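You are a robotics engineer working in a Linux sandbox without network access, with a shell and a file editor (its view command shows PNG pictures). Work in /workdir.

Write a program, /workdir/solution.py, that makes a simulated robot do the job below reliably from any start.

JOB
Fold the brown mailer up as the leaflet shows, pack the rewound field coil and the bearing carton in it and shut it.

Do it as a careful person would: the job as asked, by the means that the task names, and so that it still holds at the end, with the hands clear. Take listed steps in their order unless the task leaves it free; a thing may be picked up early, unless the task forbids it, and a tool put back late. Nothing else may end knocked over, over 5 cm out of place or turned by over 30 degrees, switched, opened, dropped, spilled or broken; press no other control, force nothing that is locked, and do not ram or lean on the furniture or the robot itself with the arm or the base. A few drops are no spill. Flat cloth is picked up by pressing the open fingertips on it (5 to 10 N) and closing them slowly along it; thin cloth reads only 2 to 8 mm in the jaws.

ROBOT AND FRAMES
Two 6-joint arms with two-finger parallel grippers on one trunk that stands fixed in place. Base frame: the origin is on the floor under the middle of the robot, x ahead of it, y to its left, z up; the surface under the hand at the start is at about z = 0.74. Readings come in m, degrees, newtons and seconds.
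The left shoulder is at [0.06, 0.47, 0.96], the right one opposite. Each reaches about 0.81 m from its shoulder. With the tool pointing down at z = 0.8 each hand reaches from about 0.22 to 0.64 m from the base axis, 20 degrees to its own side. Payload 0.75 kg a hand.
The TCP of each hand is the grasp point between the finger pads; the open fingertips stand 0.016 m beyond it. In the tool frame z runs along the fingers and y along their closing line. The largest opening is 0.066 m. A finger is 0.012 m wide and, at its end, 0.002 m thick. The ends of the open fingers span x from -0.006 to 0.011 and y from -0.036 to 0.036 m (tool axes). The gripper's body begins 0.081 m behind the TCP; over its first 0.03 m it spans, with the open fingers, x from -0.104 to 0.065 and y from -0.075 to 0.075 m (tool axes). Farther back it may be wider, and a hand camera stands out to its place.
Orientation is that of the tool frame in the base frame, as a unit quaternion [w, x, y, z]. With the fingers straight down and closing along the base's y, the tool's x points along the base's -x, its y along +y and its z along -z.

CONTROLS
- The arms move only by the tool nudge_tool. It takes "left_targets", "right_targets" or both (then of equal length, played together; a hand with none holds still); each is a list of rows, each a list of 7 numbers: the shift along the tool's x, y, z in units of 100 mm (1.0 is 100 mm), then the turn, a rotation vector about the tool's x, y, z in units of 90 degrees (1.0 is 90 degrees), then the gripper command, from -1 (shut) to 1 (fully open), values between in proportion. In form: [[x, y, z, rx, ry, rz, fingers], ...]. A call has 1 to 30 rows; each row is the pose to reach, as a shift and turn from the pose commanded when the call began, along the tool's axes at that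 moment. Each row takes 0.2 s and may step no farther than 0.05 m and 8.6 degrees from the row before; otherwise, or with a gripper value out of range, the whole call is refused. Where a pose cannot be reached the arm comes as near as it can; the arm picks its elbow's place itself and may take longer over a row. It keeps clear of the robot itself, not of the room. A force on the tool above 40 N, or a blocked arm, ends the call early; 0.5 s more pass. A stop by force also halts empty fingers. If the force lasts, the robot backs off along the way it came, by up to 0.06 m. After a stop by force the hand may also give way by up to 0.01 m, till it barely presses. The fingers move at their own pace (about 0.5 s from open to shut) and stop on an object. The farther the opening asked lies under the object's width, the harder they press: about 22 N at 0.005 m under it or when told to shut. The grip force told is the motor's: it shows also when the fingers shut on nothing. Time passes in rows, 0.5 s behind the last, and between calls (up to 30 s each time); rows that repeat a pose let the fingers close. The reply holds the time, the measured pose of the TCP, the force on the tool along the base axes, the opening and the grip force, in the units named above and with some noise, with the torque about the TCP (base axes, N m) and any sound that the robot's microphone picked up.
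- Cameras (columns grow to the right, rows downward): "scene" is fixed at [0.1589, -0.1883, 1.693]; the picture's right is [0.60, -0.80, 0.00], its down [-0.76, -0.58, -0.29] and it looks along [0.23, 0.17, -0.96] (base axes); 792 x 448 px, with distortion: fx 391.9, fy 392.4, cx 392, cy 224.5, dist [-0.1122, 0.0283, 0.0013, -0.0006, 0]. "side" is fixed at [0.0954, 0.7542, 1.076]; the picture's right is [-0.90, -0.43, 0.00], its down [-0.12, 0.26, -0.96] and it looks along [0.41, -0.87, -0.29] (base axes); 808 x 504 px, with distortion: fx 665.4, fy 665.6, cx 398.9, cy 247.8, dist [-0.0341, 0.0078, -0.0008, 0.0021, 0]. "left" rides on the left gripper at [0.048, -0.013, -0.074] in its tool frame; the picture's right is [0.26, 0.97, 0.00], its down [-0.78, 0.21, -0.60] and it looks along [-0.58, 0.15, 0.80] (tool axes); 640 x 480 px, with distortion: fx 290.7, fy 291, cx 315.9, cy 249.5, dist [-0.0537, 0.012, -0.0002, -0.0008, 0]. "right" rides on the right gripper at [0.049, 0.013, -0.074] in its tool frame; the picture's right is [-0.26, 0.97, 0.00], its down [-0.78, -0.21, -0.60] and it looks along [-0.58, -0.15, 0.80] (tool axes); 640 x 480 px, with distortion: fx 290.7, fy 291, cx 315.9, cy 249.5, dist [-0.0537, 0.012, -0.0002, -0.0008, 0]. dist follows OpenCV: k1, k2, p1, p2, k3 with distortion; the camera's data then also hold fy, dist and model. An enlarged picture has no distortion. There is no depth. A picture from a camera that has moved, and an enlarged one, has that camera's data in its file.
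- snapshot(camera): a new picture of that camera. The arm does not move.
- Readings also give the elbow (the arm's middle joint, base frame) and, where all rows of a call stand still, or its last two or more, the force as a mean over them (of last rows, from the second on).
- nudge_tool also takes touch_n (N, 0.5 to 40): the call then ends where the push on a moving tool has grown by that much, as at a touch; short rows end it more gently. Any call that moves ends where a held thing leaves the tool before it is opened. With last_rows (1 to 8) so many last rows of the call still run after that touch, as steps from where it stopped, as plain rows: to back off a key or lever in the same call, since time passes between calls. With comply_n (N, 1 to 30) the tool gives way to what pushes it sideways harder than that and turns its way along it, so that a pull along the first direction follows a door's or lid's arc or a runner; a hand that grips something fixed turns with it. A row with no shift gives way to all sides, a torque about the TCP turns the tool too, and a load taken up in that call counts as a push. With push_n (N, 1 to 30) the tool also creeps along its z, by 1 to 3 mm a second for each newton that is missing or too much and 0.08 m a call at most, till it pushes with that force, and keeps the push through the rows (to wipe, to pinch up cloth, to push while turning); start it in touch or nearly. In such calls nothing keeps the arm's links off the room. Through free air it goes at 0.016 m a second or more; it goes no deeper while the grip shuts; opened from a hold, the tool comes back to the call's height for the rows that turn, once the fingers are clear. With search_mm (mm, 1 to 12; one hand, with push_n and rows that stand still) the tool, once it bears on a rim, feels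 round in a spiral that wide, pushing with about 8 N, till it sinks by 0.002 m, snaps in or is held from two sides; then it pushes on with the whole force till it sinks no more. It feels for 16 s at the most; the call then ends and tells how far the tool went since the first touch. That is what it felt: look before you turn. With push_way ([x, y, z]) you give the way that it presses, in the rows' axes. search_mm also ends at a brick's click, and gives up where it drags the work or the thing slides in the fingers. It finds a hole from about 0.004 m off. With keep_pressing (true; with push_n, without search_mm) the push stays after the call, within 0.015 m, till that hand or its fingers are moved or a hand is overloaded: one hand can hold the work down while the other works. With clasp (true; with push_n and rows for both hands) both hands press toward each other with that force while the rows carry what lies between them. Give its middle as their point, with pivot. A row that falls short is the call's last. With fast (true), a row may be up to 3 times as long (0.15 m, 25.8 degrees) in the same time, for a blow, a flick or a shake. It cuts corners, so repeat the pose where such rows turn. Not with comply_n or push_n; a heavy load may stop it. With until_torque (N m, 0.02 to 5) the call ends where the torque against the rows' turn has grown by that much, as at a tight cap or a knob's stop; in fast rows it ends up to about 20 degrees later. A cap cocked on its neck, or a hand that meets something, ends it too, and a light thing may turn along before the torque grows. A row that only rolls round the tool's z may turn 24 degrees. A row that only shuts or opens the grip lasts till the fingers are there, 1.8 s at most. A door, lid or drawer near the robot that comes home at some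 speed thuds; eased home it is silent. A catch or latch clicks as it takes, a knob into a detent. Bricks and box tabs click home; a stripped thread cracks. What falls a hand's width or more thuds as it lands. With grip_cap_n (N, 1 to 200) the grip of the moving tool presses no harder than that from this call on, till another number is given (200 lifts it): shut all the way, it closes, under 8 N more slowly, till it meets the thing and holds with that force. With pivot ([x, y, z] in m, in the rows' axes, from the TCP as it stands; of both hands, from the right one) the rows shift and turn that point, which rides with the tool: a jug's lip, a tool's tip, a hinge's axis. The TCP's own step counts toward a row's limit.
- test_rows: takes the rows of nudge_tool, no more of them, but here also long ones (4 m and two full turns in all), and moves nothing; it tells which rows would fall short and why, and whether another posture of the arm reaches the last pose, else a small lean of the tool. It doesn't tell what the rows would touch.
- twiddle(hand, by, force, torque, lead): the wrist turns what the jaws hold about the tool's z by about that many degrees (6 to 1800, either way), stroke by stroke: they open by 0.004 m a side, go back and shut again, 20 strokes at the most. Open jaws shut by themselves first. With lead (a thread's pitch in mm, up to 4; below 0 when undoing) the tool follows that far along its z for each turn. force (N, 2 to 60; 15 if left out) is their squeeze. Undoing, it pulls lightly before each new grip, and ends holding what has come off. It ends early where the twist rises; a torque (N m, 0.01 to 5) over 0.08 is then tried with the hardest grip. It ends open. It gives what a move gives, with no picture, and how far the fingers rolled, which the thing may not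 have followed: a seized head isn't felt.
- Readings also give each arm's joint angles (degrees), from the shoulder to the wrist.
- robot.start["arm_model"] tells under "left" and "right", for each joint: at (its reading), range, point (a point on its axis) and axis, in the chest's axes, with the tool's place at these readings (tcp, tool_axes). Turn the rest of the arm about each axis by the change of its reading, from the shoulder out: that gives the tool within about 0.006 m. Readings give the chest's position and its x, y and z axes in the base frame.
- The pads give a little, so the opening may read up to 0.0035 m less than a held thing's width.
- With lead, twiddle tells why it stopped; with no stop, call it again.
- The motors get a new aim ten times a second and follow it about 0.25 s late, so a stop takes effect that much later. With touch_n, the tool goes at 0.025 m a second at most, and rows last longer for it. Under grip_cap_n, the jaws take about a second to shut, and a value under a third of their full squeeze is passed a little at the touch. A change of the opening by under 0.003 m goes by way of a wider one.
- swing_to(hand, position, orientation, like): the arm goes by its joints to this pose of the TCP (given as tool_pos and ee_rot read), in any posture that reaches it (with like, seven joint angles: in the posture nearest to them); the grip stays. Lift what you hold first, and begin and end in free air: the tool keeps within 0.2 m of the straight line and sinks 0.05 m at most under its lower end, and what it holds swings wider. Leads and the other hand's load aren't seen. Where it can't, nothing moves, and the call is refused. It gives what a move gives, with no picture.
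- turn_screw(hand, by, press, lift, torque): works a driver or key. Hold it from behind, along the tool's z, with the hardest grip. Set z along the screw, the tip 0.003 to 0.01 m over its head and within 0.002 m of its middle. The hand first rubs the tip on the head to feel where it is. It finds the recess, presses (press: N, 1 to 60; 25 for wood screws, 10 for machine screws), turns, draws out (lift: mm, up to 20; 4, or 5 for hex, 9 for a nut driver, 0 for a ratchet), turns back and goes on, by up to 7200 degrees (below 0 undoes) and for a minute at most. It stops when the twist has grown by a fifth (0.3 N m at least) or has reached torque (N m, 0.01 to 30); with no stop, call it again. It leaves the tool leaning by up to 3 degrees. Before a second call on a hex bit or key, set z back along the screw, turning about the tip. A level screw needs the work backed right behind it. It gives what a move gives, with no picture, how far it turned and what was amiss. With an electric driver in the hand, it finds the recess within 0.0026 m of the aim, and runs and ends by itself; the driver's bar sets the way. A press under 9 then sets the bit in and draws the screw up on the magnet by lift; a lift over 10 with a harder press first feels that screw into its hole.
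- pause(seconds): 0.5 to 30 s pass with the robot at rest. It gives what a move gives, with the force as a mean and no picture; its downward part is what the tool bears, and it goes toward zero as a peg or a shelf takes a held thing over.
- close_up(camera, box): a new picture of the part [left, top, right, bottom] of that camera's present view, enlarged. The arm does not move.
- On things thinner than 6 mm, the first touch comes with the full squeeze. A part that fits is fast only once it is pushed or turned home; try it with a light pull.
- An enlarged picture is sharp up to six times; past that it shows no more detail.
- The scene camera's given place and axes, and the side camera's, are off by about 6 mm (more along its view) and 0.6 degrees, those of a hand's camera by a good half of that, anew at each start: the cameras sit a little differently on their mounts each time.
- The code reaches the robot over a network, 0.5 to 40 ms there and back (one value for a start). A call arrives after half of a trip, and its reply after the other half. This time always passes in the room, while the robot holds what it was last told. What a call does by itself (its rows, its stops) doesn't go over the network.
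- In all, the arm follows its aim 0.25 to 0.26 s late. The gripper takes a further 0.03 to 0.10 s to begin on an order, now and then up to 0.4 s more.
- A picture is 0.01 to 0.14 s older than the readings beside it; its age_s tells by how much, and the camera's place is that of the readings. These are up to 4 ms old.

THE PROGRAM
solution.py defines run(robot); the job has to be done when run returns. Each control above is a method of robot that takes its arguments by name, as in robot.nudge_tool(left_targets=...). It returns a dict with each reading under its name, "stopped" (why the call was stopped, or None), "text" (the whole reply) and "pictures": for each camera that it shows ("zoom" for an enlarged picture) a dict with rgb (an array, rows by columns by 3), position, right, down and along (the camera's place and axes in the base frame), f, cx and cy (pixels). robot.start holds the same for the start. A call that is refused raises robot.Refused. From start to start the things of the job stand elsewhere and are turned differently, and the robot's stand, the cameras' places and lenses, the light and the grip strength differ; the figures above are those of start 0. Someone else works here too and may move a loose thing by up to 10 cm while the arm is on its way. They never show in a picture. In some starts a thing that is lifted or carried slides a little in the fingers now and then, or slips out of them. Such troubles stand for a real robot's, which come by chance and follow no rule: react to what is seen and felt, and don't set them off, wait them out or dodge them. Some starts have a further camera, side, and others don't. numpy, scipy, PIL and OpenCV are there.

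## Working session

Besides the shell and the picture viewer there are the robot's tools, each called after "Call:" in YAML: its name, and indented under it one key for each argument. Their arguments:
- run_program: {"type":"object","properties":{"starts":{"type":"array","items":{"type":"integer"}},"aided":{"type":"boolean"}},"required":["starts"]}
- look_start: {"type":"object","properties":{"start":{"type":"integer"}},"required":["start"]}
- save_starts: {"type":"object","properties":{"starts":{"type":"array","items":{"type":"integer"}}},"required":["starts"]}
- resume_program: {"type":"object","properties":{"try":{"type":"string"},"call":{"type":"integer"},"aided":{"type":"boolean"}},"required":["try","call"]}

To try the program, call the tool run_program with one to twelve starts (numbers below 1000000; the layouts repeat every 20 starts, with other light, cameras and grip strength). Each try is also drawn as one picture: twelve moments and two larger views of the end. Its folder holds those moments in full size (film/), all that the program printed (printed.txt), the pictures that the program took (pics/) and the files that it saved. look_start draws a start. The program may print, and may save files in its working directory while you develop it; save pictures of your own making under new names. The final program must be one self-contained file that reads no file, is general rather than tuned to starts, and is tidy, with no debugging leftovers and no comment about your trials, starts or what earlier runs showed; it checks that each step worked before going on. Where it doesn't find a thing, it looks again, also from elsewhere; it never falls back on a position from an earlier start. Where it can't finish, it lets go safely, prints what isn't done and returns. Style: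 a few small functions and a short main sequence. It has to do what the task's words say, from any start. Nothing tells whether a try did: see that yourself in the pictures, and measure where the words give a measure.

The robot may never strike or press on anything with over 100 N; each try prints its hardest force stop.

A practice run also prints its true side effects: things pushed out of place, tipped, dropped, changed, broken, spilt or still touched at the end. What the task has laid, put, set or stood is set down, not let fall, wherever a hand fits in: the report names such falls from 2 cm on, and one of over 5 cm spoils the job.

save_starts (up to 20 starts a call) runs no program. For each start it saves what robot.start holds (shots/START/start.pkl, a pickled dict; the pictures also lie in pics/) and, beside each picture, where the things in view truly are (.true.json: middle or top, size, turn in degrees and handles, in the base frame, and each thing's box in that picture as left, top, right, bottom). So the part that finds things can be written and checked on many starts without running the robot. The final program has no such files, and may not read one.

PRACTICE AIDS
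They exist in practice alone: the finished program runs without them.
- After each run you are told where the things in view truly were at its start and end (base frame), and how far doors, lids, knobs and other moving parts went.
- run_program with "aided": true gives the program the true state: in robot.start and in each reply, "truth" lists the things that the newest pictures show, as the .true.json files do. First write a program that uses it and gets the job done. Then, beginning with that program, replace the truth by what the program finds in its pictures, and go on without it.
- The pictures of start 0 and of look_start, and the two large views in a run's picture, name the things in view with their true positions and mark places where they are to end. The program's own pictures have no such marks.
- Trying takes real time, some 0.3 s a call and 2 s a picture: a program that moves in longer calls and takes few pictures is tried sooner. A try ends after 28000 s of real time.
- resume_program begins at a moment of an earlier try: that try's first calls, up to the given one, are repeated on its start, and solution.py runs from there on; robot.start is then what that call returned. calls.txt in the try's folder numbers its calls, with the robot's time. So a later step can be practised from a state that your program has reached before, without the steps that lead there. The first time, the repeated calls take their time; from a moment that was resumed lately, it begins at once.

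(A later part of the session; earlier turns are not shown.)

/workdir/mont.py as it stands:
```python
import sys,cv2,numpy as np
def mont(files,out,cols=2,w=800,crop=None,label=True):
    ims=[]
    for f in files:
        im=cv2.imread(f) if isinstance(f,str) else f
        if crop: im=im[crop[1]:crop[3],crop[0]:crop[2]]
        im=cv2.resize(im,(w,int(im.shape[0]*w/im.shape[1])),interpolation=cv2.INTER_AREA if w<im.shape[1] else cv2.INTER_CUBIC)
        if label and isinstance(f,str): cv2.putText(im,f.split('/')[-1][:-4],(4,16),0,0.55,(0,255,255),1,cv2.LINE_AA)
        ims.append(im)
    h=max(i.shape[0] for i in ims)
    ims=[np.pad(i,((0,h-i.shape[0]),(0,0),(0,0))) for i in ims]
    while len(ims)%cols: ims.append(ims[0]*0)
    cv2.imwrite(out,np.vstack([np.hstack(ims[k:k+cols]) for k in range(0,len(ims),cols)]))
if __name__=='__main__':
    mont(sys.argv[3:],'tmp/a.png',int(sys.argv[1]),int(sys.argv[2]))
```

Call:
resume_program:
  try: "022_start0"
  call: 30
  aided: true

```text
start 0: the program ran to its end; ended at 60 s after 17 calls; force stops 0; side effects: none; picture: runs/023_start0/film.png
truly, at the start (base frame, m): brown mailer middle [0.349, 0.038, 0.741], turned -70.0 degrees; rewound field coil middle [0.471, -0.202, 0.748], turned -18.0 degrees; brown mailer inside top [0.353, 0.039, 0.743], turned -70.0 degrees; bearing carton middle [0.356, -0.248, 0.748], turned -115.0 degrees; brown mailer right inner wall middle [0.417, -0.144, 0.741], turned to 0.0 degrees (shut 90.0, open 0.0); brown mailer right wall top middle [0.405, -0.112, 0.741], turned to 0.0 degrees (shut 90.0, open 0.0); brown mailer right front ear middle [0.308, -0.1, 0.741], turned to -0.0 degrees (shut 90.0, open 0.0); brown mailer right outer wall middle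 [0.393, -0.08, 0.741], turned to -0.0 degrees (shut 90.0, open 0.0); brown mailer left outer wall middle [0.306, 0.155, 0.741], turned to -0.0 degrees (shut 90.0, open 0.0); brown mailer left back ear middle [0.391, 0.176, 0.741], turned to 0.0 degrees (shut 90.0, open 0.0); brown mailer left wall top middle [0.294, 0.188, 0.741], turned to 0.0 degrees (shut 90.0, open 0.0); brown mailer back wall middle [0.432, 0.068, 0.741], turned to -0.0 degrees (shut 90.0, open 0.0); brown mailer left front ear middle [0.228, 0.115, 0.741], turned to -0.0 degrees (shut 90.0, open 0.0); brown mailer front wall middle [0.267, 0.007, 0.741], turned to 0.0 degrees (shut 90.0, open 0.0); brown mailer left inner wall middle [0.282, 0.22, 0.741], turned to 0.0 degrees (shut 90.0, open 0.0); brown mailer right back ear middle [0.47, -0.04, 0.741], turned to 0.0 degrees (shut 90.0, open 0.0)
truly, at the end (base frame, m): brown mailer middle [0.358, 0.044, 0.742], turned -90.0 degrees; rewound field coil middle [0.471, -0.202, 0.748], turned -18.0 degrees; brown mailer inside top [0.362, 0.044, 0.743], turned -90.0 degrees; bearing carton middle [0.356, -0.248, 0.748], turned -115.0 degrees; brown mailer left back ear middle [0.445, 0.159, 0.742], turned to 0.3 degrees (shut 90.0, open 0.0); brown mailer left outer wall middle [0.358, 0.169, 0.742], turned to -0.2 degrees (shut 90.0, open 0.0); brown mailer back wall middle [0.447, 0.044, 0.742], turned to -0.1 degrees (shut 90.0, open 0.0); brown mailer left wall top middle [0.358, 0.204, 0.742], turned to 0.5 degrees (shut 90.0, open 0.0); brown mailer left lid wing middle [0.533, 0.15, 0.742], turned to 0.1 degrees (shut 90.0, open 0.0); brown mailer right lid wing middle [0.533, -0.061, 0.742], turned to 0.1 degrees (shut 90.0, open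 0.0); brown mailer right back ear middle [0.445, -0.071, 0.742], turned to 0.3 degrees (shut 90.0, open 0.0); brown mailer left inner wall middle [0.358, 0.238, 0.742], turned to -0.0 degrees (shut 90.0, open 0.0); brown mailer lid middle [0.533, 0.044, 0.742], turned to 0.1 degrees (shut 90.0, open 0.0); brown mailer left front ear middle [0.272, 0.159, 0.747], turned to 0.0 degrees (shut 90.0, open 0.0); brown mailer right inner wall middle [0.359, -0.15, 0.743], turned to 0.0 degrees (shut 90.0, open 0.0); brown mailer right wall top middle [0.359, -0.116, 0.742], turned to 0.5 degrees (shut 90.0, open 0.0)
truly, parts that move: brown mailer right inner wall turns from 90 (shut) to 0 (open) degrees: 0 at the start, 0 to 0 on the way, 0 at the end; brown mailer right wall top turns from 90 (shut) to 0 (open) degrees: 0 at the start, 0 to 0.6 on the way, 0.5 at the end; brown mailer right front ear turns from 90 (shut) to 0 (open) degrees: -0 at the start, -0 to -0 on the way, 0 at the end; brown mailer right outer wall turns from 90 (shut) to 0 (open) degrees: -0 at the start, -0 to 0.3 on the way, 0.3 at the end; brown mailer left outer wall turns from 90 (shut) to 0 (open) degrees: -0 at the start, -0.2 to 0.2 on the way, -0.2 at the end; brown mailer left back ear turns from 90 (shut) to 0 (open) degrees: 0 at the start, 0 to 3.2 on the way, 0.3 at the end; brown mailer left wall top turns from 90 (shut) to 0 (open) degrees: 0 at the start, 0 to 0.7 on the way, 0.5 at the end; brown mailer back wall turns from 90 (shut) to 0 (open) degrees: -0 at the start, -0.1 to 12.5 on the way, -0.1 at the end
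32 t46 R30 tip(173,-221,224.0) e(-0.2,-0.9,-1.3) op66.1 | F=11 at=(352,43,1,h-1,t0)
33 t48 R4 tip(153,-163,119.4) e(-2.6,2.1,-0.9) op66.1 | 
34 t50 L6 tip(87,101,48.2) e(-0.1,4.1,-3.6) op66.0 | 
35 t51 L6 tip(87,97,7.9) e(-1.0,0.3,0.1) op66.0 | 
36 t52 L3 tip(86,99,2.1) e(-2.0,2.1,0.3) op66.0 | 
37 t53 L2 tip(86,99,2.0) e(-1.8,1.9,0.1) op65.1 | 
38 t55 L2 tip(89,99,2.1) e(1.4,1.8,1.1) op59.2 | 
39 t56 L1 tip(88,101,5.0) e(3.4,3.5,0.4) op58.2 | B=6 at=(353,42,1,h0,t0)
40 t56 L1 tip(87,101,7.0) e(3.5,4.3,0.5) op58.2 | B=9 lbe=2 at=(354,42,1,h1,t0)
  tilt 6.7 grip 10.9 A [ 58.  100.6   3.6] [10.5, -7.3, 9.2] [0.14, 0.5, 0.03]
43 t57 L1 tip(86,101,8.8) e(3.2,4.4,0.3) op57.7 | B=12 lbe=3
  tilt 10.1 grip 10.6 A [ 57.8 100.6   3.8] [11.3, -6.4, 8.9] [0.2, 0.58, 0.02]
45 t58 L1 tip(75,101,6.9) e(-6.5,3.5,-3.9) op33.3 | B=0 lbe=0 at=(353,41,1,h1,t0)
  tilt 14.2 grip 0.0 A [ 59.3 100.2   2.8] [1.7, -0.8, 9.5] [0.25, 0.31, 0.05]
47 t60 L3 tip(83,97,70.2) e(0.5,-0.4,-0.7) op4.1 | lt=0 at=(358,44,1,h0,t0)
Traceback (most recent call last):
  File "solution.py", line 505, in s_back
    def s_back(rig,box): look(rig,box); start_back(rig,box)
                                        ~~~~~~~~~~^^^^^^^^^
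  File "solution.py", line 410, in start_back
    rig.loose = clamp(rig, box, rig.left, (120.7, 97, 0), (1, 0, 0), 90, 50)
                ~~~~~^^^^^^^^^^^^^^^^^^^^^^^^^^^^^^^^^^^^^^^^^^^^^^^^^^^^^^^
  File "solution.py", line 394, in clamp
    raise Trouble("the edge of a flap slipped from the fingers")
<run_path>.Trouble: the edge of a flap slipped from the fingers
```

```bash
cd /workdir && ls && wc -l src/*.py && cat src/a_arm.py src/b_box.py
```

```text
__pycache__
kin.py
last.sh
mk.py
mont.py
old
pics
rep.py
runs
shots
sim.py
solution.py
src
start0
tmp
vis0.py
  254 src/a_arm.py
   59 src/b_box.py
  116 src/d_ops.py
   64 src/y_dev.py
   10 src/z_steps.py
  503 total
"""Fold the brown mailer, pack the field coil and the bearing carton in it, and shut it.

Lengths are in mm. The mailer's frame has its origin under the middle of the floor panel, u toward
the lid, v to the left and z up. Moves are written for the left hand and mirrored for the right.
"""
import cv2
import numpy as np
from scipy.ndimage import map_coordinates
from scipy.optimize import least_squares
from scipy.spatial.transform import Rotation

rad = np.radians
X, Y, Z = np.eye(3)


class Trouble(Exception):
    """A step that could not be done."""


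def turn(vector):
    return Rotation.from_rotvec(vector).as_matrix()


def rotvec(matrix):
    return Rotation.from_matrix(matrix).as_rotvec()


def about(axis, degrees):
    return turn(np.multiply(axis, rad(degrees)))


def cos(degrees):
    return np.cos(rad(degrees))


def sin(degrees):
    return np.sin(rad(degrees))


# ---------------------------------------------------------------- arms

UPPER_ARM, FOREARM, HAND = np.array([59.55, 0, 300]), 300, 199.8
LIMITS = rad([[-175, -104, 2, -175, -105, -175], [175, 70, 178, 175, 126, 175]])
STIFFNESS = 1000 * np.array([43, 265, 227, 10.4, 60, 10.4])
TIP = np.array([2.5, 0, 15.3])
OPEN = 66
MIDDLE = np.array([350, 0, 850])


def chain(side, q):
    """The tool's place and axes, and each joint's place and axis."""
    shoulder = np.array([60, 470 * side, 960])
    waist = turn(Z * q[0])
    upper = waist @ turn(Y * q[1])
    fore = upper @ turn(Y * q[2])
    rolled = fore @ turn(Z * q[3])
    tool = rolled @ turn(Y * q[4]) @ turn(Z * q[5])
    elbow = shoulder + upper @ UPPER_ARM
    wrist = elbow + fore[:, 2] * FOREARM
    places = np.array([shoulder, shoulder, elbow, wrist, wrist, wrist])
    axes = np.array([Z, waist[:, 1], waist[:, 1], fore[:, 2], rolled[:, 1], tool[:, 2]])
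    return wrist + tool[:, 2] * HAND, tool, places, axes


def forward(side, q):
    return chain(side, q)[:2]


def jacobian(side, q):
    p, _, places, axes = chain(side, q)
    return np.vstack([np.cross(axes, p - places).T, axes.T])


def inverse(side, p, R):
    w = p - R[:, 2] * HAND - [60, 470 * side, 960]
    upper, kink = np.linalg.norm(UPPER_ARM), np.arctan2(UPPER_ARM[0], UPPER_ARM[2])
    bend = np.arccos(np.clip((w @ w - upper ** 2 - FOREARM ** 2) / (2 * upper * FOREARM), -1, 1))
    waist = np.arctan2(w[1], w[0])
    lift = np.arctan2(np.hypot(*w[:2]), w[2]) - np.arctan2(FOREARM * np.sin(bend), upper + FOREARM * np.cos(bend))
    W = (turn(Z * waist) @ turn(Y * (lift + bend))).T @ R
    return np.array([waist, lift - kink, bend + kink, np.arctan2(W[1, 2], W[0, 2]),
                     np.arccos(np.clip(W[2, 2], -1, 1)), np.arctan2(W[2, 1], -W[2, 0])])


def gap(a, b):
    """Shift and turn that lead from pose b to pose a."""
    return np.r_[a[0] - b[0], rotvec(a[1] @ b[1].T)]


class Arm:
    """One arm, with a running estimate of how its soft joints trail their commands.

    The estimate holds the error of the remembered command (6 numbers), each joint's friction
    band (6) and steady lag (6), and what the arm's weight adds to lag (3) and band (2).
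    """

    def __init__(self, name, reply):
        self.name, self.side = name, 1 if name == "left" else -1
        self.offset, self.way, self.grip = np.zeros(6), np.zeros(6), OPEN
        self.state = np.r_[np.zeros(6), rad([.15, .7, .45, .25, .2, .2]), np.zeros(11)]
        self.doubt = np.diag(rad([0] * 6 + [.06, .2, .15, .1, .1, .1, .05, .2, .15, .05, .1, .05,
                                            .5, .3, .2, .2, .2]) ** 2)
        self.read(reply)
        self.restart()

    def read(self, reply):
        q = rad(np.delete(reply[self.name + "_joint angles"], 2)) * [self.side * -1, 1, 1, self.side * -1, 1, self.side * -1]
        told = (1000 * np.array(reply[self.name + "_tool_pos"]),
                Rotation.from_quat(np.roll(reply[self.name + "_ee_rot"], -1)).as_matrix())
        weight = np.array([10] * 3 + [1000] * 3)
        self.q = q + np.linalg.lstsq(np.vstack([jacobian(self.side, q) * weight[:, None], 2000 * np.eye(6)]),
                                     np.r_[gap(told, forward(self.side, q)) * weight, np.zeros(6)], rcond=None)[0]
        self.opening = 1000 * reply[self.name + "_opening"]

    def restart(self):
        """Take up from where the arm stands, as the robot does after a stop."""
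        self.goal, self.sent = self.q.copy(), forward(self.side, self.q)
        self.doubt[:6], self.doubt[:, :6] = 0, 0
        self.doubt[:6, :6] = np.diag([4] * 3 + [.01] * 3) ** 2

    def lag_terms(self, q, way):
        p, R, places, axes = chain(self.side, q)
        lever = -np.cross(axes, p - 120 * R[:, 2] - places)[:, 2] / [1, 500, 300, 1, 80, 1]
        weight = np.zeros((6, 5))
        weight[[1, 2, 4], [0, 1, 2]] = lever[[1, 2, 4]]
        weight[[1, 2], [3, 4]] = way[1:3] * (1 - abs(lever[1:3]))
        return np.hstack([-np.diag(way), np.eye(6), weight])

    def command(self, q, way, force):
        """Joint command under which the arm comes to q and presses there with this force."""
        return q - self.lag_terms(q, way) @ self.state[6:] + jacobian(self.side, q)[:3].T @ force / STIFFNESS

    def learn(self, before):
        """Kalman update from a stop in free air."""
        moved = ((abs(self.q - before) > rad(.1)) | ((self.goal - self.q) * self.way > 0)) & (self.way != 0)
        here, J = forward(self.side, self.q), jacobian(self.side, self.q)
        carry = np.eye(6)
        carry[:3, 3:] = np.cross(here[0] - MIDDLE, np.eye(3))
        H = np.hstack([carry, J @ self.lag_terms(self.q, self.way)])
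        noise = J * (rad([.05, .12, .1, .12, .1, .12]) * np.where(moved, 1, 8)) ** 2 @ J.T
        self.doubt += np.diag(rad([0] * 6 + [.005] * 6 + [.01, .03, .03, .02, .02, .02] + [0] * 5) ** 2)
        gain = self.doubt @ H.T @ np.linalg.inv(H @ self.doubt @ H.T + noise + np.diag([.2] * 3 + [.001] * 3) ** 2)
        self.state += gain @ (gap(here, self.sent) - H @ self.state)
        self.doubt -= gain @ H @ self.doubt
        fix = carry @ self.state[:6]
        self.sent = self.sent[0] + fix[:3], turn(fix[3:]) @ self.sent[1]
        self.state[:6] = 0

    def joints(self, pose):
        q = inverse(self.side, *pose[:2]) - self.offset
        if (q < LIMITS[0]).any() or (q > LIMITS[1]).any():
            raise Trouble(f"a place is out of the {self.name} arm's reach")
        return q

    def actual(self):
        return (*forward(self.side, self.q + self.offset), self.grip)

    def aim(self):
        return (*forward(self.side, self.goal + self.offset), self.grip)

    def line(self, poses, step):
        """Joint rows along straight lines through the poses."""
        rows, (p0, R0, g0) = [], self.aim()
        for p, R, g in poses:
            w = rotvec(R0.T @ R)
            n = max(1, int(np.ceil(max(np.linalg.norm(p - p0) / step, np.linalg.norm(w) / rad(7.5)) - .01)))
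            rows += [(self.joints((p0 + (p - p0) * t, R0 @ turn(w * t))), g) for t in np.arange(1, n + 1) / n]
            p0, R0 = p, R
        return rows


class Rig:
    """Both arms: turns lists of poses into calls of the robot."""

    def __init__(self, robot):
        self.robot, self.reply = robot, robot.start
        self.left, self.right = Arm("left", robot.start), Arm("right", robot.start)

    def take(self, reply):
        self.reply = reply
        self.left.read(reply)
        self.right.read(reply)

    def send(self, plans, **options):
        """Play rows of (command, goal, way, grip), cut up into the steps that the robot takes."""
        rows, last = [], {arm: inverse(arm.side, *arm.sent) for arm in plans}
        for k in range(max(map(len, plans.values()))):
            row = {arm: plan[min(k, len(plan) - 1)] for arm, plan in plans.items()}
            steps = [gap(forward(arm.side, row[arm][0]), forward(arm.side, last[arm])) for arm in plans]
            n = max(1, *(int(np.ceil(max(np.linalg.norm(s[:3]) / 46, np.linalg.norm(s[3:]) / rad(8.1)))) for s in steps))
            rows += [{arm: (last[arm] + (row[arm][0] - last[arm]) * j / n, *row[arm][1:]) for arm in plans}
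                     for j in range(1, n + 1)]
            last = {arm: row[arm][0] for arm in plans}
        for first in range(0, len(rows), 30):
            targets = {arm.name + "_targets": [] for arm in plans}
            for arm in plans:
                p0, R0 = arm.sent
                for row in rows[first:first + 30]:
                    command, arm.goal, arm.way, arm.grip = row[arm]
                    p, R = arm.sent = forward(arm.side, command)
                    targets[arm.name + "_targets"].append(
                        np.r_[R0.T @ (p - p0) / 100, rotvec(R0.T @ R) / rad(90), min(2 * arm.grip / OPEN - 1, 1)].tolist())
            self.take(self.robot.nudge_tool(**targets, **options))
            if self.reply["stopped"] or any("out of reach" in key for key in self.reply):
                for arm in plans:
                    arm.restart()
                return False
        return True

    def play(self, paths, press=0, pull=None, rest=False, free=False, **options):
        """Follow joint rows. press: N downward; pull: a further force for each arm; rest: end with
        the joints' friction unloaded; free: the path ends in free air, where lag can be learned."""
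        plans = {}
        for arm, rows in paths.items():
            way, mark, plans[arm] = arm.way, arm.q, []
            force = -Z * press + (pull[arm] if pull else 0)
            for q, grip in rows + rows[-1:] * free:
                moves = abs(q - mark) > rad(.04)
                way, mark = np.where(moves, np.sign(q - mark), way), np.where(moves, q, mark)
                plans[arm].append((arm.command(q, way, force), q, way, grip))
            if rest:
                plans[arm].append((arm.command(q, 0 * way, force), q, 0 * way, grip))
        before = {arm: arm.q for arm in paths}
        done = self.send(plans, **options)
        for arm in paths if done and free else ():
            arm.learn(before[arm])
        return done

    def move(self, arm, *poses, step=40, **options):
        return self.play({arm: arm.line(poses, step)}, **options)

    def swing(self, targets):
        """Go through free air by the joints, both arms at once if both are given."""
        paths = {}
        for arm, pose in targets.items():
            q = arm.joints(pose)
            steps = jacobian(arm.side, (q + arm.goal) / 2) @ (q - arm.goal)
            n = 1 + int(max(np.linalg.norm(steps[:3]) / 42, np.linalg.norm(steps[3:]) / rad(7.4)))
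            paths[arm] = [(arm.goal + (q - arm.goal) * k / n, pose[2]) for k in range(1, n + 1)]
        return self.play(paths, free=True, grip_cap_n=200)

    def reach(self, arm, *poses, within=.8, step=40):
        """Move through free air and trim the last pose until the arm truly stands there."""
        self.move(arm, *poses, step=step, free=True)
        for _ in range(3):
            if np.linalg.norm(arm.actual()[0] - poses[-1][0]) < within:
                break
            self.move(arm, poses[-1], free=True)

    def jaws(self, arm, opening, **options):
        return self.move(arm, (*arm.aim()[:2], opening), **options)

    def wait(self, seconds):
        self.take(self.robot.pause(seconds=seconds))


# ---------------------------------------------------------------- the mailer

CARD = 3
EAR = [(59.6, 90), (118, 90), (116, 116.7), (101, 142), (63.5, 142), (59.6, 139)]
WING = [(123, 82), (222.5, 82), (203.5, 136), (169, 136), (153, 125), (138, 112), (128.5, 99.5), (124.5, 90)]
TUCK = [(228.6, 77.5), (266, 77.5), (274, 76), (280.4, 71.5), (284.9, 65), (286.5, 57)]


def band(u0, u1, v0, v1):
    return [(u0, v0), (u1, v0), (u1, v1), (u0, v1)]


def die_cut():
    """Each panel's parent, a point on its crease, the crease's axis and its outline on the flat blank."""
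    panels = {"floor": (None, (0, 0), X, band(-56.5, 56.5, -93.3, 93.3)),
              "front": ("floor", (-56.5, 0), Y, band(-119.5, -56.5, -90, 90)),
              "back": ("floor", (56.5, 0), -Y, band(56.5, 119.5, -90, 90)),
              "lid": ("back", (119.5, 0), -Y, band(119.5, 228.6, -82, 82)),
              "tuck": ("lid", (228.6, 0), -Y, [(u, -v) for u, v in TUCK] + TUCK[::-1])}
    for name, s in ("left ", 1), ("right ", -1):
        for part, parent, v, outline in (
                ("front ear", "front", 90, [(-u, v) for u, v in EAR[::-1]]), ("back ear", "back", 90, EAR),
                ("wing", "lid", 82, WING), ("outer", "floor", 93.3, band(-58, 58, 93.3, 156.3)),
                ("top", name + "outer", 156.3, band(-54, 54, 156.3, 163.1)),
                ("inner", name + "top", 163.1, [(-54, 163.1), (54, 163.1), (51, 224.2), (-51, 224.2)])):
            panels[name + part] = parent, (0, s * v), s * X, [(a, s * b) for a, b in outline[::s]]
    return panels


PANELS = die_cut()


class Mailer:
    """Where the mailer lies and how far each crease is folded (degrees)."""

    def __init__(self, origin, heading):
        self.origin, self.heading, self.folds = np.array(origin, float), heading, dict.fromkeys(PANELS, 0.)

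    def frames(self):
        """For each panel, the turn and shift that carry it from the flat blank to its place."""
        frames = {None: (about(Z, self.heading), self.origin)}
        for name, (parent, point, axis, _) in PANELS.items():
            (R, p), crease = frames[parent], np.r_[point, CARD / 2]
            folded = R @ about(axis, self.folds[name])
            frames[name] = folded, p + (R - folded) @ crease
        return frames

    def pose(self, arm, place, roll, lean=0, pitch=0, grip=0, finger=0):
        """The pose that puts a fingertip at a place given for the left side.

        The hand, pointing down, has its camera at the bearing `roll` from u; then it leans
        toward its own side and pitches toward the robot. finger: 1 or -1 along the left
        tool's y, or 0 for midway between both.
        """
        s, M = arm.side, about(Z, self.heading)
        R = M @ about(Y, -pitch) @ about(X, -s * lean) @ about(Z, s * roll) @ np.diag([1, -1, -1])
        return self.origin + M @ np.multiply(place, [1, s, 1]) - R @ (TIP + Y * s * finger * grip / 2), R, grip
```

```bash
cd /workdir && cat src/d_ops.py src/y_dev.py src/z_steps.py mk.py && ls runs runs/023_start0 runs/023_start0/pics
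```

```text
# ---------------------------------------------------------------- moves

def home(arm):
    """Beside the mailer, with the hand's camera looking at it."""
    return np.array([350, 20 + 250 * arm.side, 900.]), about(Z, 90 * arm.side) @ np.diag([1, -1, -1]), OPEN


def retire(rig, *arms):
    rig.swing({arm: home(arm) for arm in arms})


def lift(rig, arm, shift, grip=None):
    p, R, g = rig_aim = arm.aim()
    rig.move(arm, (p + np.multiply(shift, [1, arm.side, 1]), R, g if grip is None else grip))


def hold(rig, box, arm, u, v, roll=90, lean=20, force=8, level=CARD):
    """Press the card on the table with both fingertips."""
    def at(height):
        return box.pose(arm, (u, v, level + 5 * sin(lean) + height), roll, lean, grip=50)
    rig.swing({arm: at(70)})
    rig.move(arm, at(8), free=True)
    rig.move(arm, at(0), step=4, press=force, rest=True)


def drag(rig, box, origin, heading):
    """Slide the blank over the table under the fingertips of both hands."""
    arms, start, turned = (rig.left, rig.right), box.origin, box.heading

    def at(arm, height):
        return box.pose(arm, (20, 130, CARD + 1 + height), 90, 15)
    rig.swing({arm: at(arm, 60) for arm in arms})
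    rig.play({arm: arm.line([at(arm, 8)], 30) for arm in arms}, free=True)
    rig.play({arm: arm.line([at(arm, 0)], 4) for arm in arms}, press=7, rest=True)
    poses = {arm: [] for arm in arms}
    for t in np.linspace(0, 1, 2 + int(np.linalg.norm(origin - start) / 10 + abs(heading - turned) / 3))[1:]:
        box.origin, box.heading = start + (origin - start) * t, turned + (heading - turned) * t
        for arm in arms:
            poses[arm].append(at(arm, 0))
    for _ in range(4):
        behind = {arm: (at(arm, 0)[0] - arm.actual()[0]) * [1, 1, 0] for arm in arms}
        if max(map(np.linalg.norm, behind.values())) < 3:
            break
        pull = {arm: FRICTION * 7 * way / max(np.linalg.norm(way), 3) + (0 if len(poses[arm]) > 1 else way / 4) for arm, way in behind.items()}
        rig.play({arm: arm.line(poses[arm], 30) for arm in arms}, press=7, pull=pull)
        poses = {arm: [at(arm, 0)] for arm in arms}
    rig.play({arm: arm.line([at(arm, 0), at(arm, 3), at(arm, 60)], 30) for arm in arms})
    retire(rig, *arms)


FRICTION = .5


def clamp(rig, box, arm, edge, way, roll, angle):
    """Tip up a flat flap: one finger stands on its crease, the other bears on its free edge.

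    The outer finger closes while it hovers just over the table, and is then seated on the table
    to get hold of the whole edge. Returns the pose from which the jaws can be opened.
    """
    way = np.array(way, float)
    finger, heel = round(-way @ [sin(roll), -cos(roll), 0]), edge - way * OPEN + Z * CARD

    def at(tilt, height=0, grip=0):
        return (*box.pose(arm, heel + Z * height, roll, -tilt * way[1], tilt * way[0], grip or arm.opening, finger)[:2], grip)
    rig.swing({arm: at(-2.1, 50, OPEN)})
    rig.reach(arm, at(-2.1, 25, OPEN), at(-2.1, 6, OPEN), step=12, within=1.4)
    rig.move(arm, at(-2.1, 0, OPEN), step=3, press=10, rest=True)
    rig.jaws(arm, 0, press=10, rest=True, grip_cap_n=4)
    rig.move(arm, at(-3.6), press=20, rest=True)
    rig.move(arm, at(3), press=20, grip_cap_n=12)
    if arm.opening > 45:
        rig.move(arm, *[at(tilt) for tilt in np.linspace(9, angle, int(angle / 6))], press=15)
    if arm.opening < 42:
        lift(rig, arm, (0, 0, 60))
        raise Trouble("the edge of a flap slipped from the fingers")
    return at(angle, 1, min(arm.opening + 7, OPEN))


def unclamp(rig, arm, pose):
    p, R, grip = pose
    rig.move(arm, pose, pose, (p + 8 * Z, R, grip), (p - 25 * R[:, 2] + 60 * Z, R, grip), grip_cap_n=200)


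def start_front(rig, box):
    unclamp(rig, rig.left, clamp(rig, box, rig.left, (-114, 0, 0), (-1, 0, 0), 90, 38))


def start_back(rig, box):
    rig.swing({rig.right: lid_grip(box, rig.right, 55, 65, 220, OPEN, 190)})
    rig.move(rig.right, lid_grip(box, rig.right, 55, 47, 165, OPEN), free=True)
    rig.loose = clamp(rig, box, rig.left, (120.7, 97, 0), (1, 0, 0), 90, 50)


def lid_grip(box, arm, wall, lid, v=68, grip=0, along=92):
    """The pose that pinches the lid from the side; wall and lid are their slopes."""
    u, z = 56.5 + 63 * cos(wall) + along * cos(lid), CARD / 2 + 63 * sin(wall) + along * sin(lid)
    return box.pose(arm, (u, v, z), 270, 90, lid - 90, grip)


def raise_back(rig, box):
    left, right = rig.left, rig.right
    wall = box.folds["back"]
    lid = wall + box.folds["lid"]
    if wall < 30:
        raise Trouble("the back wall did not come up")
    rig.move(right, lid_grip(box, right, wall, lid, 150, OPEN), lid_grip(box, right, wall, lid, 68, OPEN), free=True)
    rig.jaws(right, 0)
    unclamp(rig, left, rig.loose)
    hold(rig, box, left, 0, 205)
    rig.move(right, *[lid_grip(box, right, a, b) for a, b in zip(np.linspace(wall, 152, 16), np.linspace(lid, 142, 16))])
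    rig.wait(14)
    rig.move(right, *[lid_grip(box, right, a, b) for a, b in zip(np.linspace(152, 92, 10), np.linspace(142, 85, 10))])
    rig.jaws(right, OPEN)
    rig.move(right, lid_grip(box, right, 92, 85, 170, OPEN))


import pickle, base64, zlib, traceback
LONG={'front':'front wall','back':'back wall','lid':'lid','tuck':'tuck flap','wing':'lid wing','outer':'outer wall','top':'wall top','inner':'inner wall'}
def longname(n):
    if n=='floor': return 'brown mailer'
    w=n.split(' ',1); return 'brown mailer '+(LONG[n] if len(w)==1 else w[0]+' '+LONG.get(w[1],w[1]))
SHORT={n:''.join(w[0] for w in n.split()) if ' ' in n else n[0].upper() for n in PANELS}
class Spy:
    def __init__(s,robot,n=0): s.r=robot; s.n=n; s.start=robot.start; s.Refused=robot.Refused; s.truth={}; s.now={}; s.log=[]; s.note(robot.start); s.rig=None; s.box=None
    def note(s,r):
        s.t=r['t']
        if r.get('truth'): s.now={t['name']:t for t in r['truth']}; s.truth.update(s.now)
    def __getattr__(s,k):
        def call(**kw):
            r=getattr(s.r,k)(**kw); s.n+=1; s.note(r) if 't' in r else None
            s.log.append((s.n,k,kw,{a:b for a,b in r.items() if a!='pictures'}))
            if r.get('stopped') or any('reach' in a for a in r): print('STOP',s.n,r.get('stopped'),[a for a in r if 'reach' in a])
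            if VERBOSE and k in('nudge_tool','pause'):
                out=''
                for arm in (s.rig.left,s.rig.right):
                    if arm.name+'_targets' in kw:
                        arm.read(r); p,R,_=arm.actual(); M=about(Z,s.box.heading); tip=M.T@(p+R@TIP-s.box.origin); e=M.T@(p-arm.aim()[0])
                        out+=f" {arm.name[0].upper()}{len(kw[arm.name+'_targets'])} tip({tip[0]:.0f},{tip[1]:.0f},{tip[2]:.1f}) e({e[0]:.1f},{e[1]:.1f},{e[2]:.1f}) op{arm.opening:.1f}"
                st=s.state()
                print(f"{s.n} t{s.t:.0f}{out} | {st if st!=getattr(s,'_',None) else ''}" if False else f"{s.n} t{s.t:.0f}{out} | {s.diff()}")
            return r
        return call
    def items(s):
        d={SHORT[n]:round(s.now[longname(n)]['now']) for n in PANELS if n!='floor' and longname(n) in s.now}
        m=s.now.get('brown mailer')
        if m: d['at']=f"({m['centre'][0]*1000:.0f},{m['centre'][1]*1000:.0f},{m['centre'][2]*1000-741:.0f},h{(m['yaw']+270)%360-180:.0f},t{m['tilt']:.0f})"
        return d
    def state(s): return ' '.join(f'{k}={v}' for k,v in s.items().items() if v!=0)
    def diff(s):
        d=s.items(); old=s.__dict__.setdefault('old',{}); out=' '.join(f'{k}={v}' for k,v in d.items() if old.get(k,0)!=v); old.update(d); return out
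def true_look(rig,box,picture=True):
    spy=rig.robot
    if picture and not hasattr(type(spy.r),'shot'): spy.snapshot(camera='scene')
    T=spy.truth
    for n in PANELS:
        if n!='floor' and longname(n) in T: box.folds[n]=float(T[longname(n)]['now'])
    m=spy.now.get('brown mailer') or T['brown mailer']; x0=np.r_[np.array(m['centre'][:2])*1000,(m['yaw']+270)%360-180]
    mid={n:np.r_[(np.min(P[3],0)+np.max(P[3],0))/2,1.5] for n,P in PANELS.items()}
    def res(x):
        box.origin,box.heading=np.r_[x[:2],740],x[2]; F=box.frames()
        return np.concatenate([(F[n][0]@mid[n]+F[n][1]-1000*np.array(spy.now[longname(n)]['centre']))[:2] for n in PANELS if longname(n) in spy.now and n.split()[-1] in('floor','front','back','outer','top','inner')]+[(x-x0)*[.3,.3,1]])
    res(least_squares(res,x0,loss='soft_l1').x)
def dump(rig,box,name):
    state=dict(n=rig.robot.n,box=box.__dict__,left=rig.left.__dict__,right=rig.right.__dict__,truth=rig.robot.truth,now=rig.robot.now,rig={k:v for k,v in rig.__dict__.items() if k not in('robot','reply','left','right')})
    return pickle.dumps(state)
def revive(robot,blob):
    spy=Spy(robot); rig=Rig(spy); box=Mailer((0,0,740),0); spy.rig,spy.box=rig,box
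    if blob:
        st=pickle.loads(blob); spy.n=st['n']; spy.truth=st['truth']; spy.now=st['now']; box.__dict__.update(st['box']); rig.left.__dict__.update(st['left']); rig.right.__dict__.update(st['right']); rig.__dict__.update(st['rig'])
    return rig,box
VERBOSE=1

SIDE={}
def zoom(rig,box,cam,P,r):
    if hasattr(type(rig.robot.r),'shot'): return
    if cam not in SIDE: SIDE[cam]=rig.robot.snapshot(camera=cam)['pictures'][cam]
    c=SIDE[cam]; X=box.origin+about(Z,box.heading)@np.array(P,float)-1000*np.array(c['position']); z=X@c['along']; x=X@c['right']/z*c['f']+c['cx']; y=X@c['down']/z*c['f']+c['cy']; k=r*c['f']/z
    H,W=c['rgb'].shape[:2]; rig.robot.close_up(camera=cam,box=[int(max(0,x-k*W/H)),int(max(0,y-k)),int(min(W,x+k*W/H)),int(min(H,y+k))])
def warm(rig,box):
    if not hasattr(type(rig.robot.r),'shot'): rig.left.offset=rad([-1.6,0.51,-0.66,3.6,-0.21,1.78]); rig.right.offset=rad([-0.11,-0.13,0.37,0.46,-0.49,-2.74])
    retire(rig,rig.left,rig.right)
    for d in ([60,-60,-50],[-30,-90,30],[0,0,0]): rig.swing({a:(home(a)[0]+np.multiply(d,[1,a.side,1]),*home(a)[1:]) for a in (rig.left,rig.right)})
look=true_look
def s_drag(rig,box): look(rig,box); drag(rig,box,np.array([337,45,740.]),0)
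def s_front(rig,box): look(rig,box); start_front(rig,box)
def s_back(rig,box): look(rig,box); start_back(rig,box)
def s_roll(rig,box): look(rig,box); raise_back(rig,box); retire(rig,rig.right); look(rig,box)
STEPS=[('warm',warm),('drag',s_drag),('drag2',s_drag),('front',s_front),('back',s_back),('roll',s_roll)]
"""python3 mk.py first last [try]: dev build; with try, embed that try's checkpoint before `first`"""
import sys,glob,pickle,base64,zlib,os
src=''.join(open(f).read() for f in sorted(glob.glob('/workdir/src/*.py')) if 'x_main' not in f)
G={}; exec(src,G); names=[n for n,_ in G['STEPS']]; a,b=names.index(sys.argv[1]),names.index(sys.argv[2]); blob=None
if a:
    d=glob.glob(f'/workdir/runs/{sys.argv[3]}*')[0]; blob=open(f'{d}/ck_{names[a-1]}.pkl','rb').read(); print('resume',os.path.basename(d),'call',pickle.loads(blob)['n'])
src+=f'''
BLOB={base64.b64encode(zlib.compress(blob)) if blob else None!r}
def run(robot):
    rig,box=revive(robot,BLOB and zlib.decompress(base64.b64decode(BLOB))); rig.robot.diff()
    try:
        for n,f in STEPS[{a}:{b+1}]:
            f(rig,box); print('==',n,rig.robot.n,rig.robot.state()); open(f'ck_{{n}}.pkl','wb').write(dump(rig,box,n))
    except Exception: print(traceback.format_exc(limit=-3))
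    pickle.dump(rig.robot.log,open('log.pkl','wb'))
    print('\\n'*PAD)
PAD=0
'''
open('/workdir/solution.py','w').write(src)
runs:
002_start0
003_start0
004_start0
005_start0
006_start0
007_start0
008_start0
009_start0
010_start0
011_start0
012_start0
013_start0
014_start0
015_start0
016_start0
017_start0
018_start0
019_start0
020_start0
021_start0
022_start0
023_start0

runs/023_start0:
calls.txt
film
film.png
log.pkl
pics
printed.txt
solution.py

runs/023_start0/pics:
041_scene.json
041_scene.png
053_side.json
053_side.png
054_zoom.json
054_zoom.png
056_zoom.json
056_zoom.png
059_zoom.json
059_zoom.png
```

```bash
cd /workdir && cat runs/023_start0/printed.txt && cat runs/023_start0/calls.txt | tail -30 && python3 mont.py 2 800 runs/023_start0/pics/053_side.png runs/023_start0/pics/054_zoom.png runs/023_start0/pics/056_zoom.png runs/023_start0/pics/059_zoom.png
```

```text
32 t46 R30 tip(173,-221,224.0) e(-0.2,-0.9,-1.3) op66.1 | F=11 at=(352,43,1,h-1,t0)
33 t48 R4 tip(153,-163,119.4) e(-2.6,2.1,-0.9) op66.1 | 
34 t50 L6 tip(87,101,48.2) e(-0.1,4.1,-3.6) op66.0 | 
35 t51 L6 tip(87,97,7.9) e(-1.0,0.3,0.1) op66.0 | 
36 t52 L3 tip(86,99,2.1) e(-2.0,2.1,0.3) op66.0 | 
37 t53 L2 tip(86,99,2.0) e(-1.8,1.9,0.1) op65.1 | 
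38 t55 L2 tip(89,99,2.1) e(1.4,1.8,1.1) op59.2 | 
39 t56 L1 tip(88,101,5.0) e(3.4,3.5,0.4) op58.2 | B=6 at=(353,42,1,h0,t0)
40 t56 L1 tip(87,101,7.0) e(3.5,4.3,0.5) op58.2 | B=9 lbe=2 at=(354,42,1,h1,t0)
  tilt 6.7 grip 10.9 A [ 58.  100.6   3.6] [10.5, -7.3, 9.2] [0.14, 0.5, 0.03]
43 t57 L1 tip(86,101,8.8) e(3.2,4.4,0.3) op57.7 | B=12 lbe=3
  tilt 10.1 grip 10.6 A [ 57.8 100.6   3.8] [11.3, -6.4, 8.9] [0.2, 0.58, 0.02]
45 t58 L1 tip(75,101,6.9) e(-6.5,3.5,-3.9) op33.3 | B=0 lbe=0 at=(353,41,1,h1,t0)
  tilt 14.2 grip 0.0 A [ 59.3 100.2   2.8] [1.7, -0.8, 9.5] [0.25, 0.31, 0.05]
47 t60 L3 tip(83,97,70.2) e(0.5,-0.4,-0.7) op4.1 | lt=0 at=(358,44,1,h0,t0)
Traceback (most recent call last):
  File "solution.py", line 505, in s_back
    def s_back(rig,box): look(rig,box); start_back(rig,box)
                                        ~~~~~~~~~~^^^^^^^^^
  File "solution.py", line 410, in start_back
    rig.loose = clamp(rig, box, rig.left, (120.7, 97, 0), (1, 0, 0), 90, 50)
                ~~~~~^^^^^^^^^^^^^^^^^^^^^^^^^^^^^^^^^^^^^^^^^^^^^^^^^^^^^^^
  File "solution.py", line 394, in clamp
    raise Trouble("the edge of a flap slipped from the fingers")
<run_path>.Trouble: the edge of a flap slipped from the fingers


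18 25.3 s nudge_tool
19 25.3 s snapshot
20 27.5 s nudge_tool
21 29.3 s nudge_tool
22 30.2 s nudge_tool
23 31.1 s nudge_tool
24 32.0 s nudge_tool
25 33.2 s nudge_tool
26 34.1 s nudge_tool
27 35.6 s nudge_tool
28 36.3 s nudge_tool
29 38.2 s nudge_tool
30 39.8 s nudge_tool
31 39.8 s snapshot
32 46.4 s nudge_tool
33 47.8 s nudge_tool
34 49.5 s nudge_tool
35 51.2 s nudge_tool
36 52.4 s nudge_tool
37 53.3 s nudge_tool
38 54.7 s nudge_tool
39 55.5 s nudge_tool
40 56.2 s nudge_tool
41 56.2 s snapshot
42 56.2 s close_up
43 57.0 s nudge_tool
44 57.0 s close_up
45 58.4 s nudge_tool
46 58.4 s close_up
47 59.5 s nudge_tool
```

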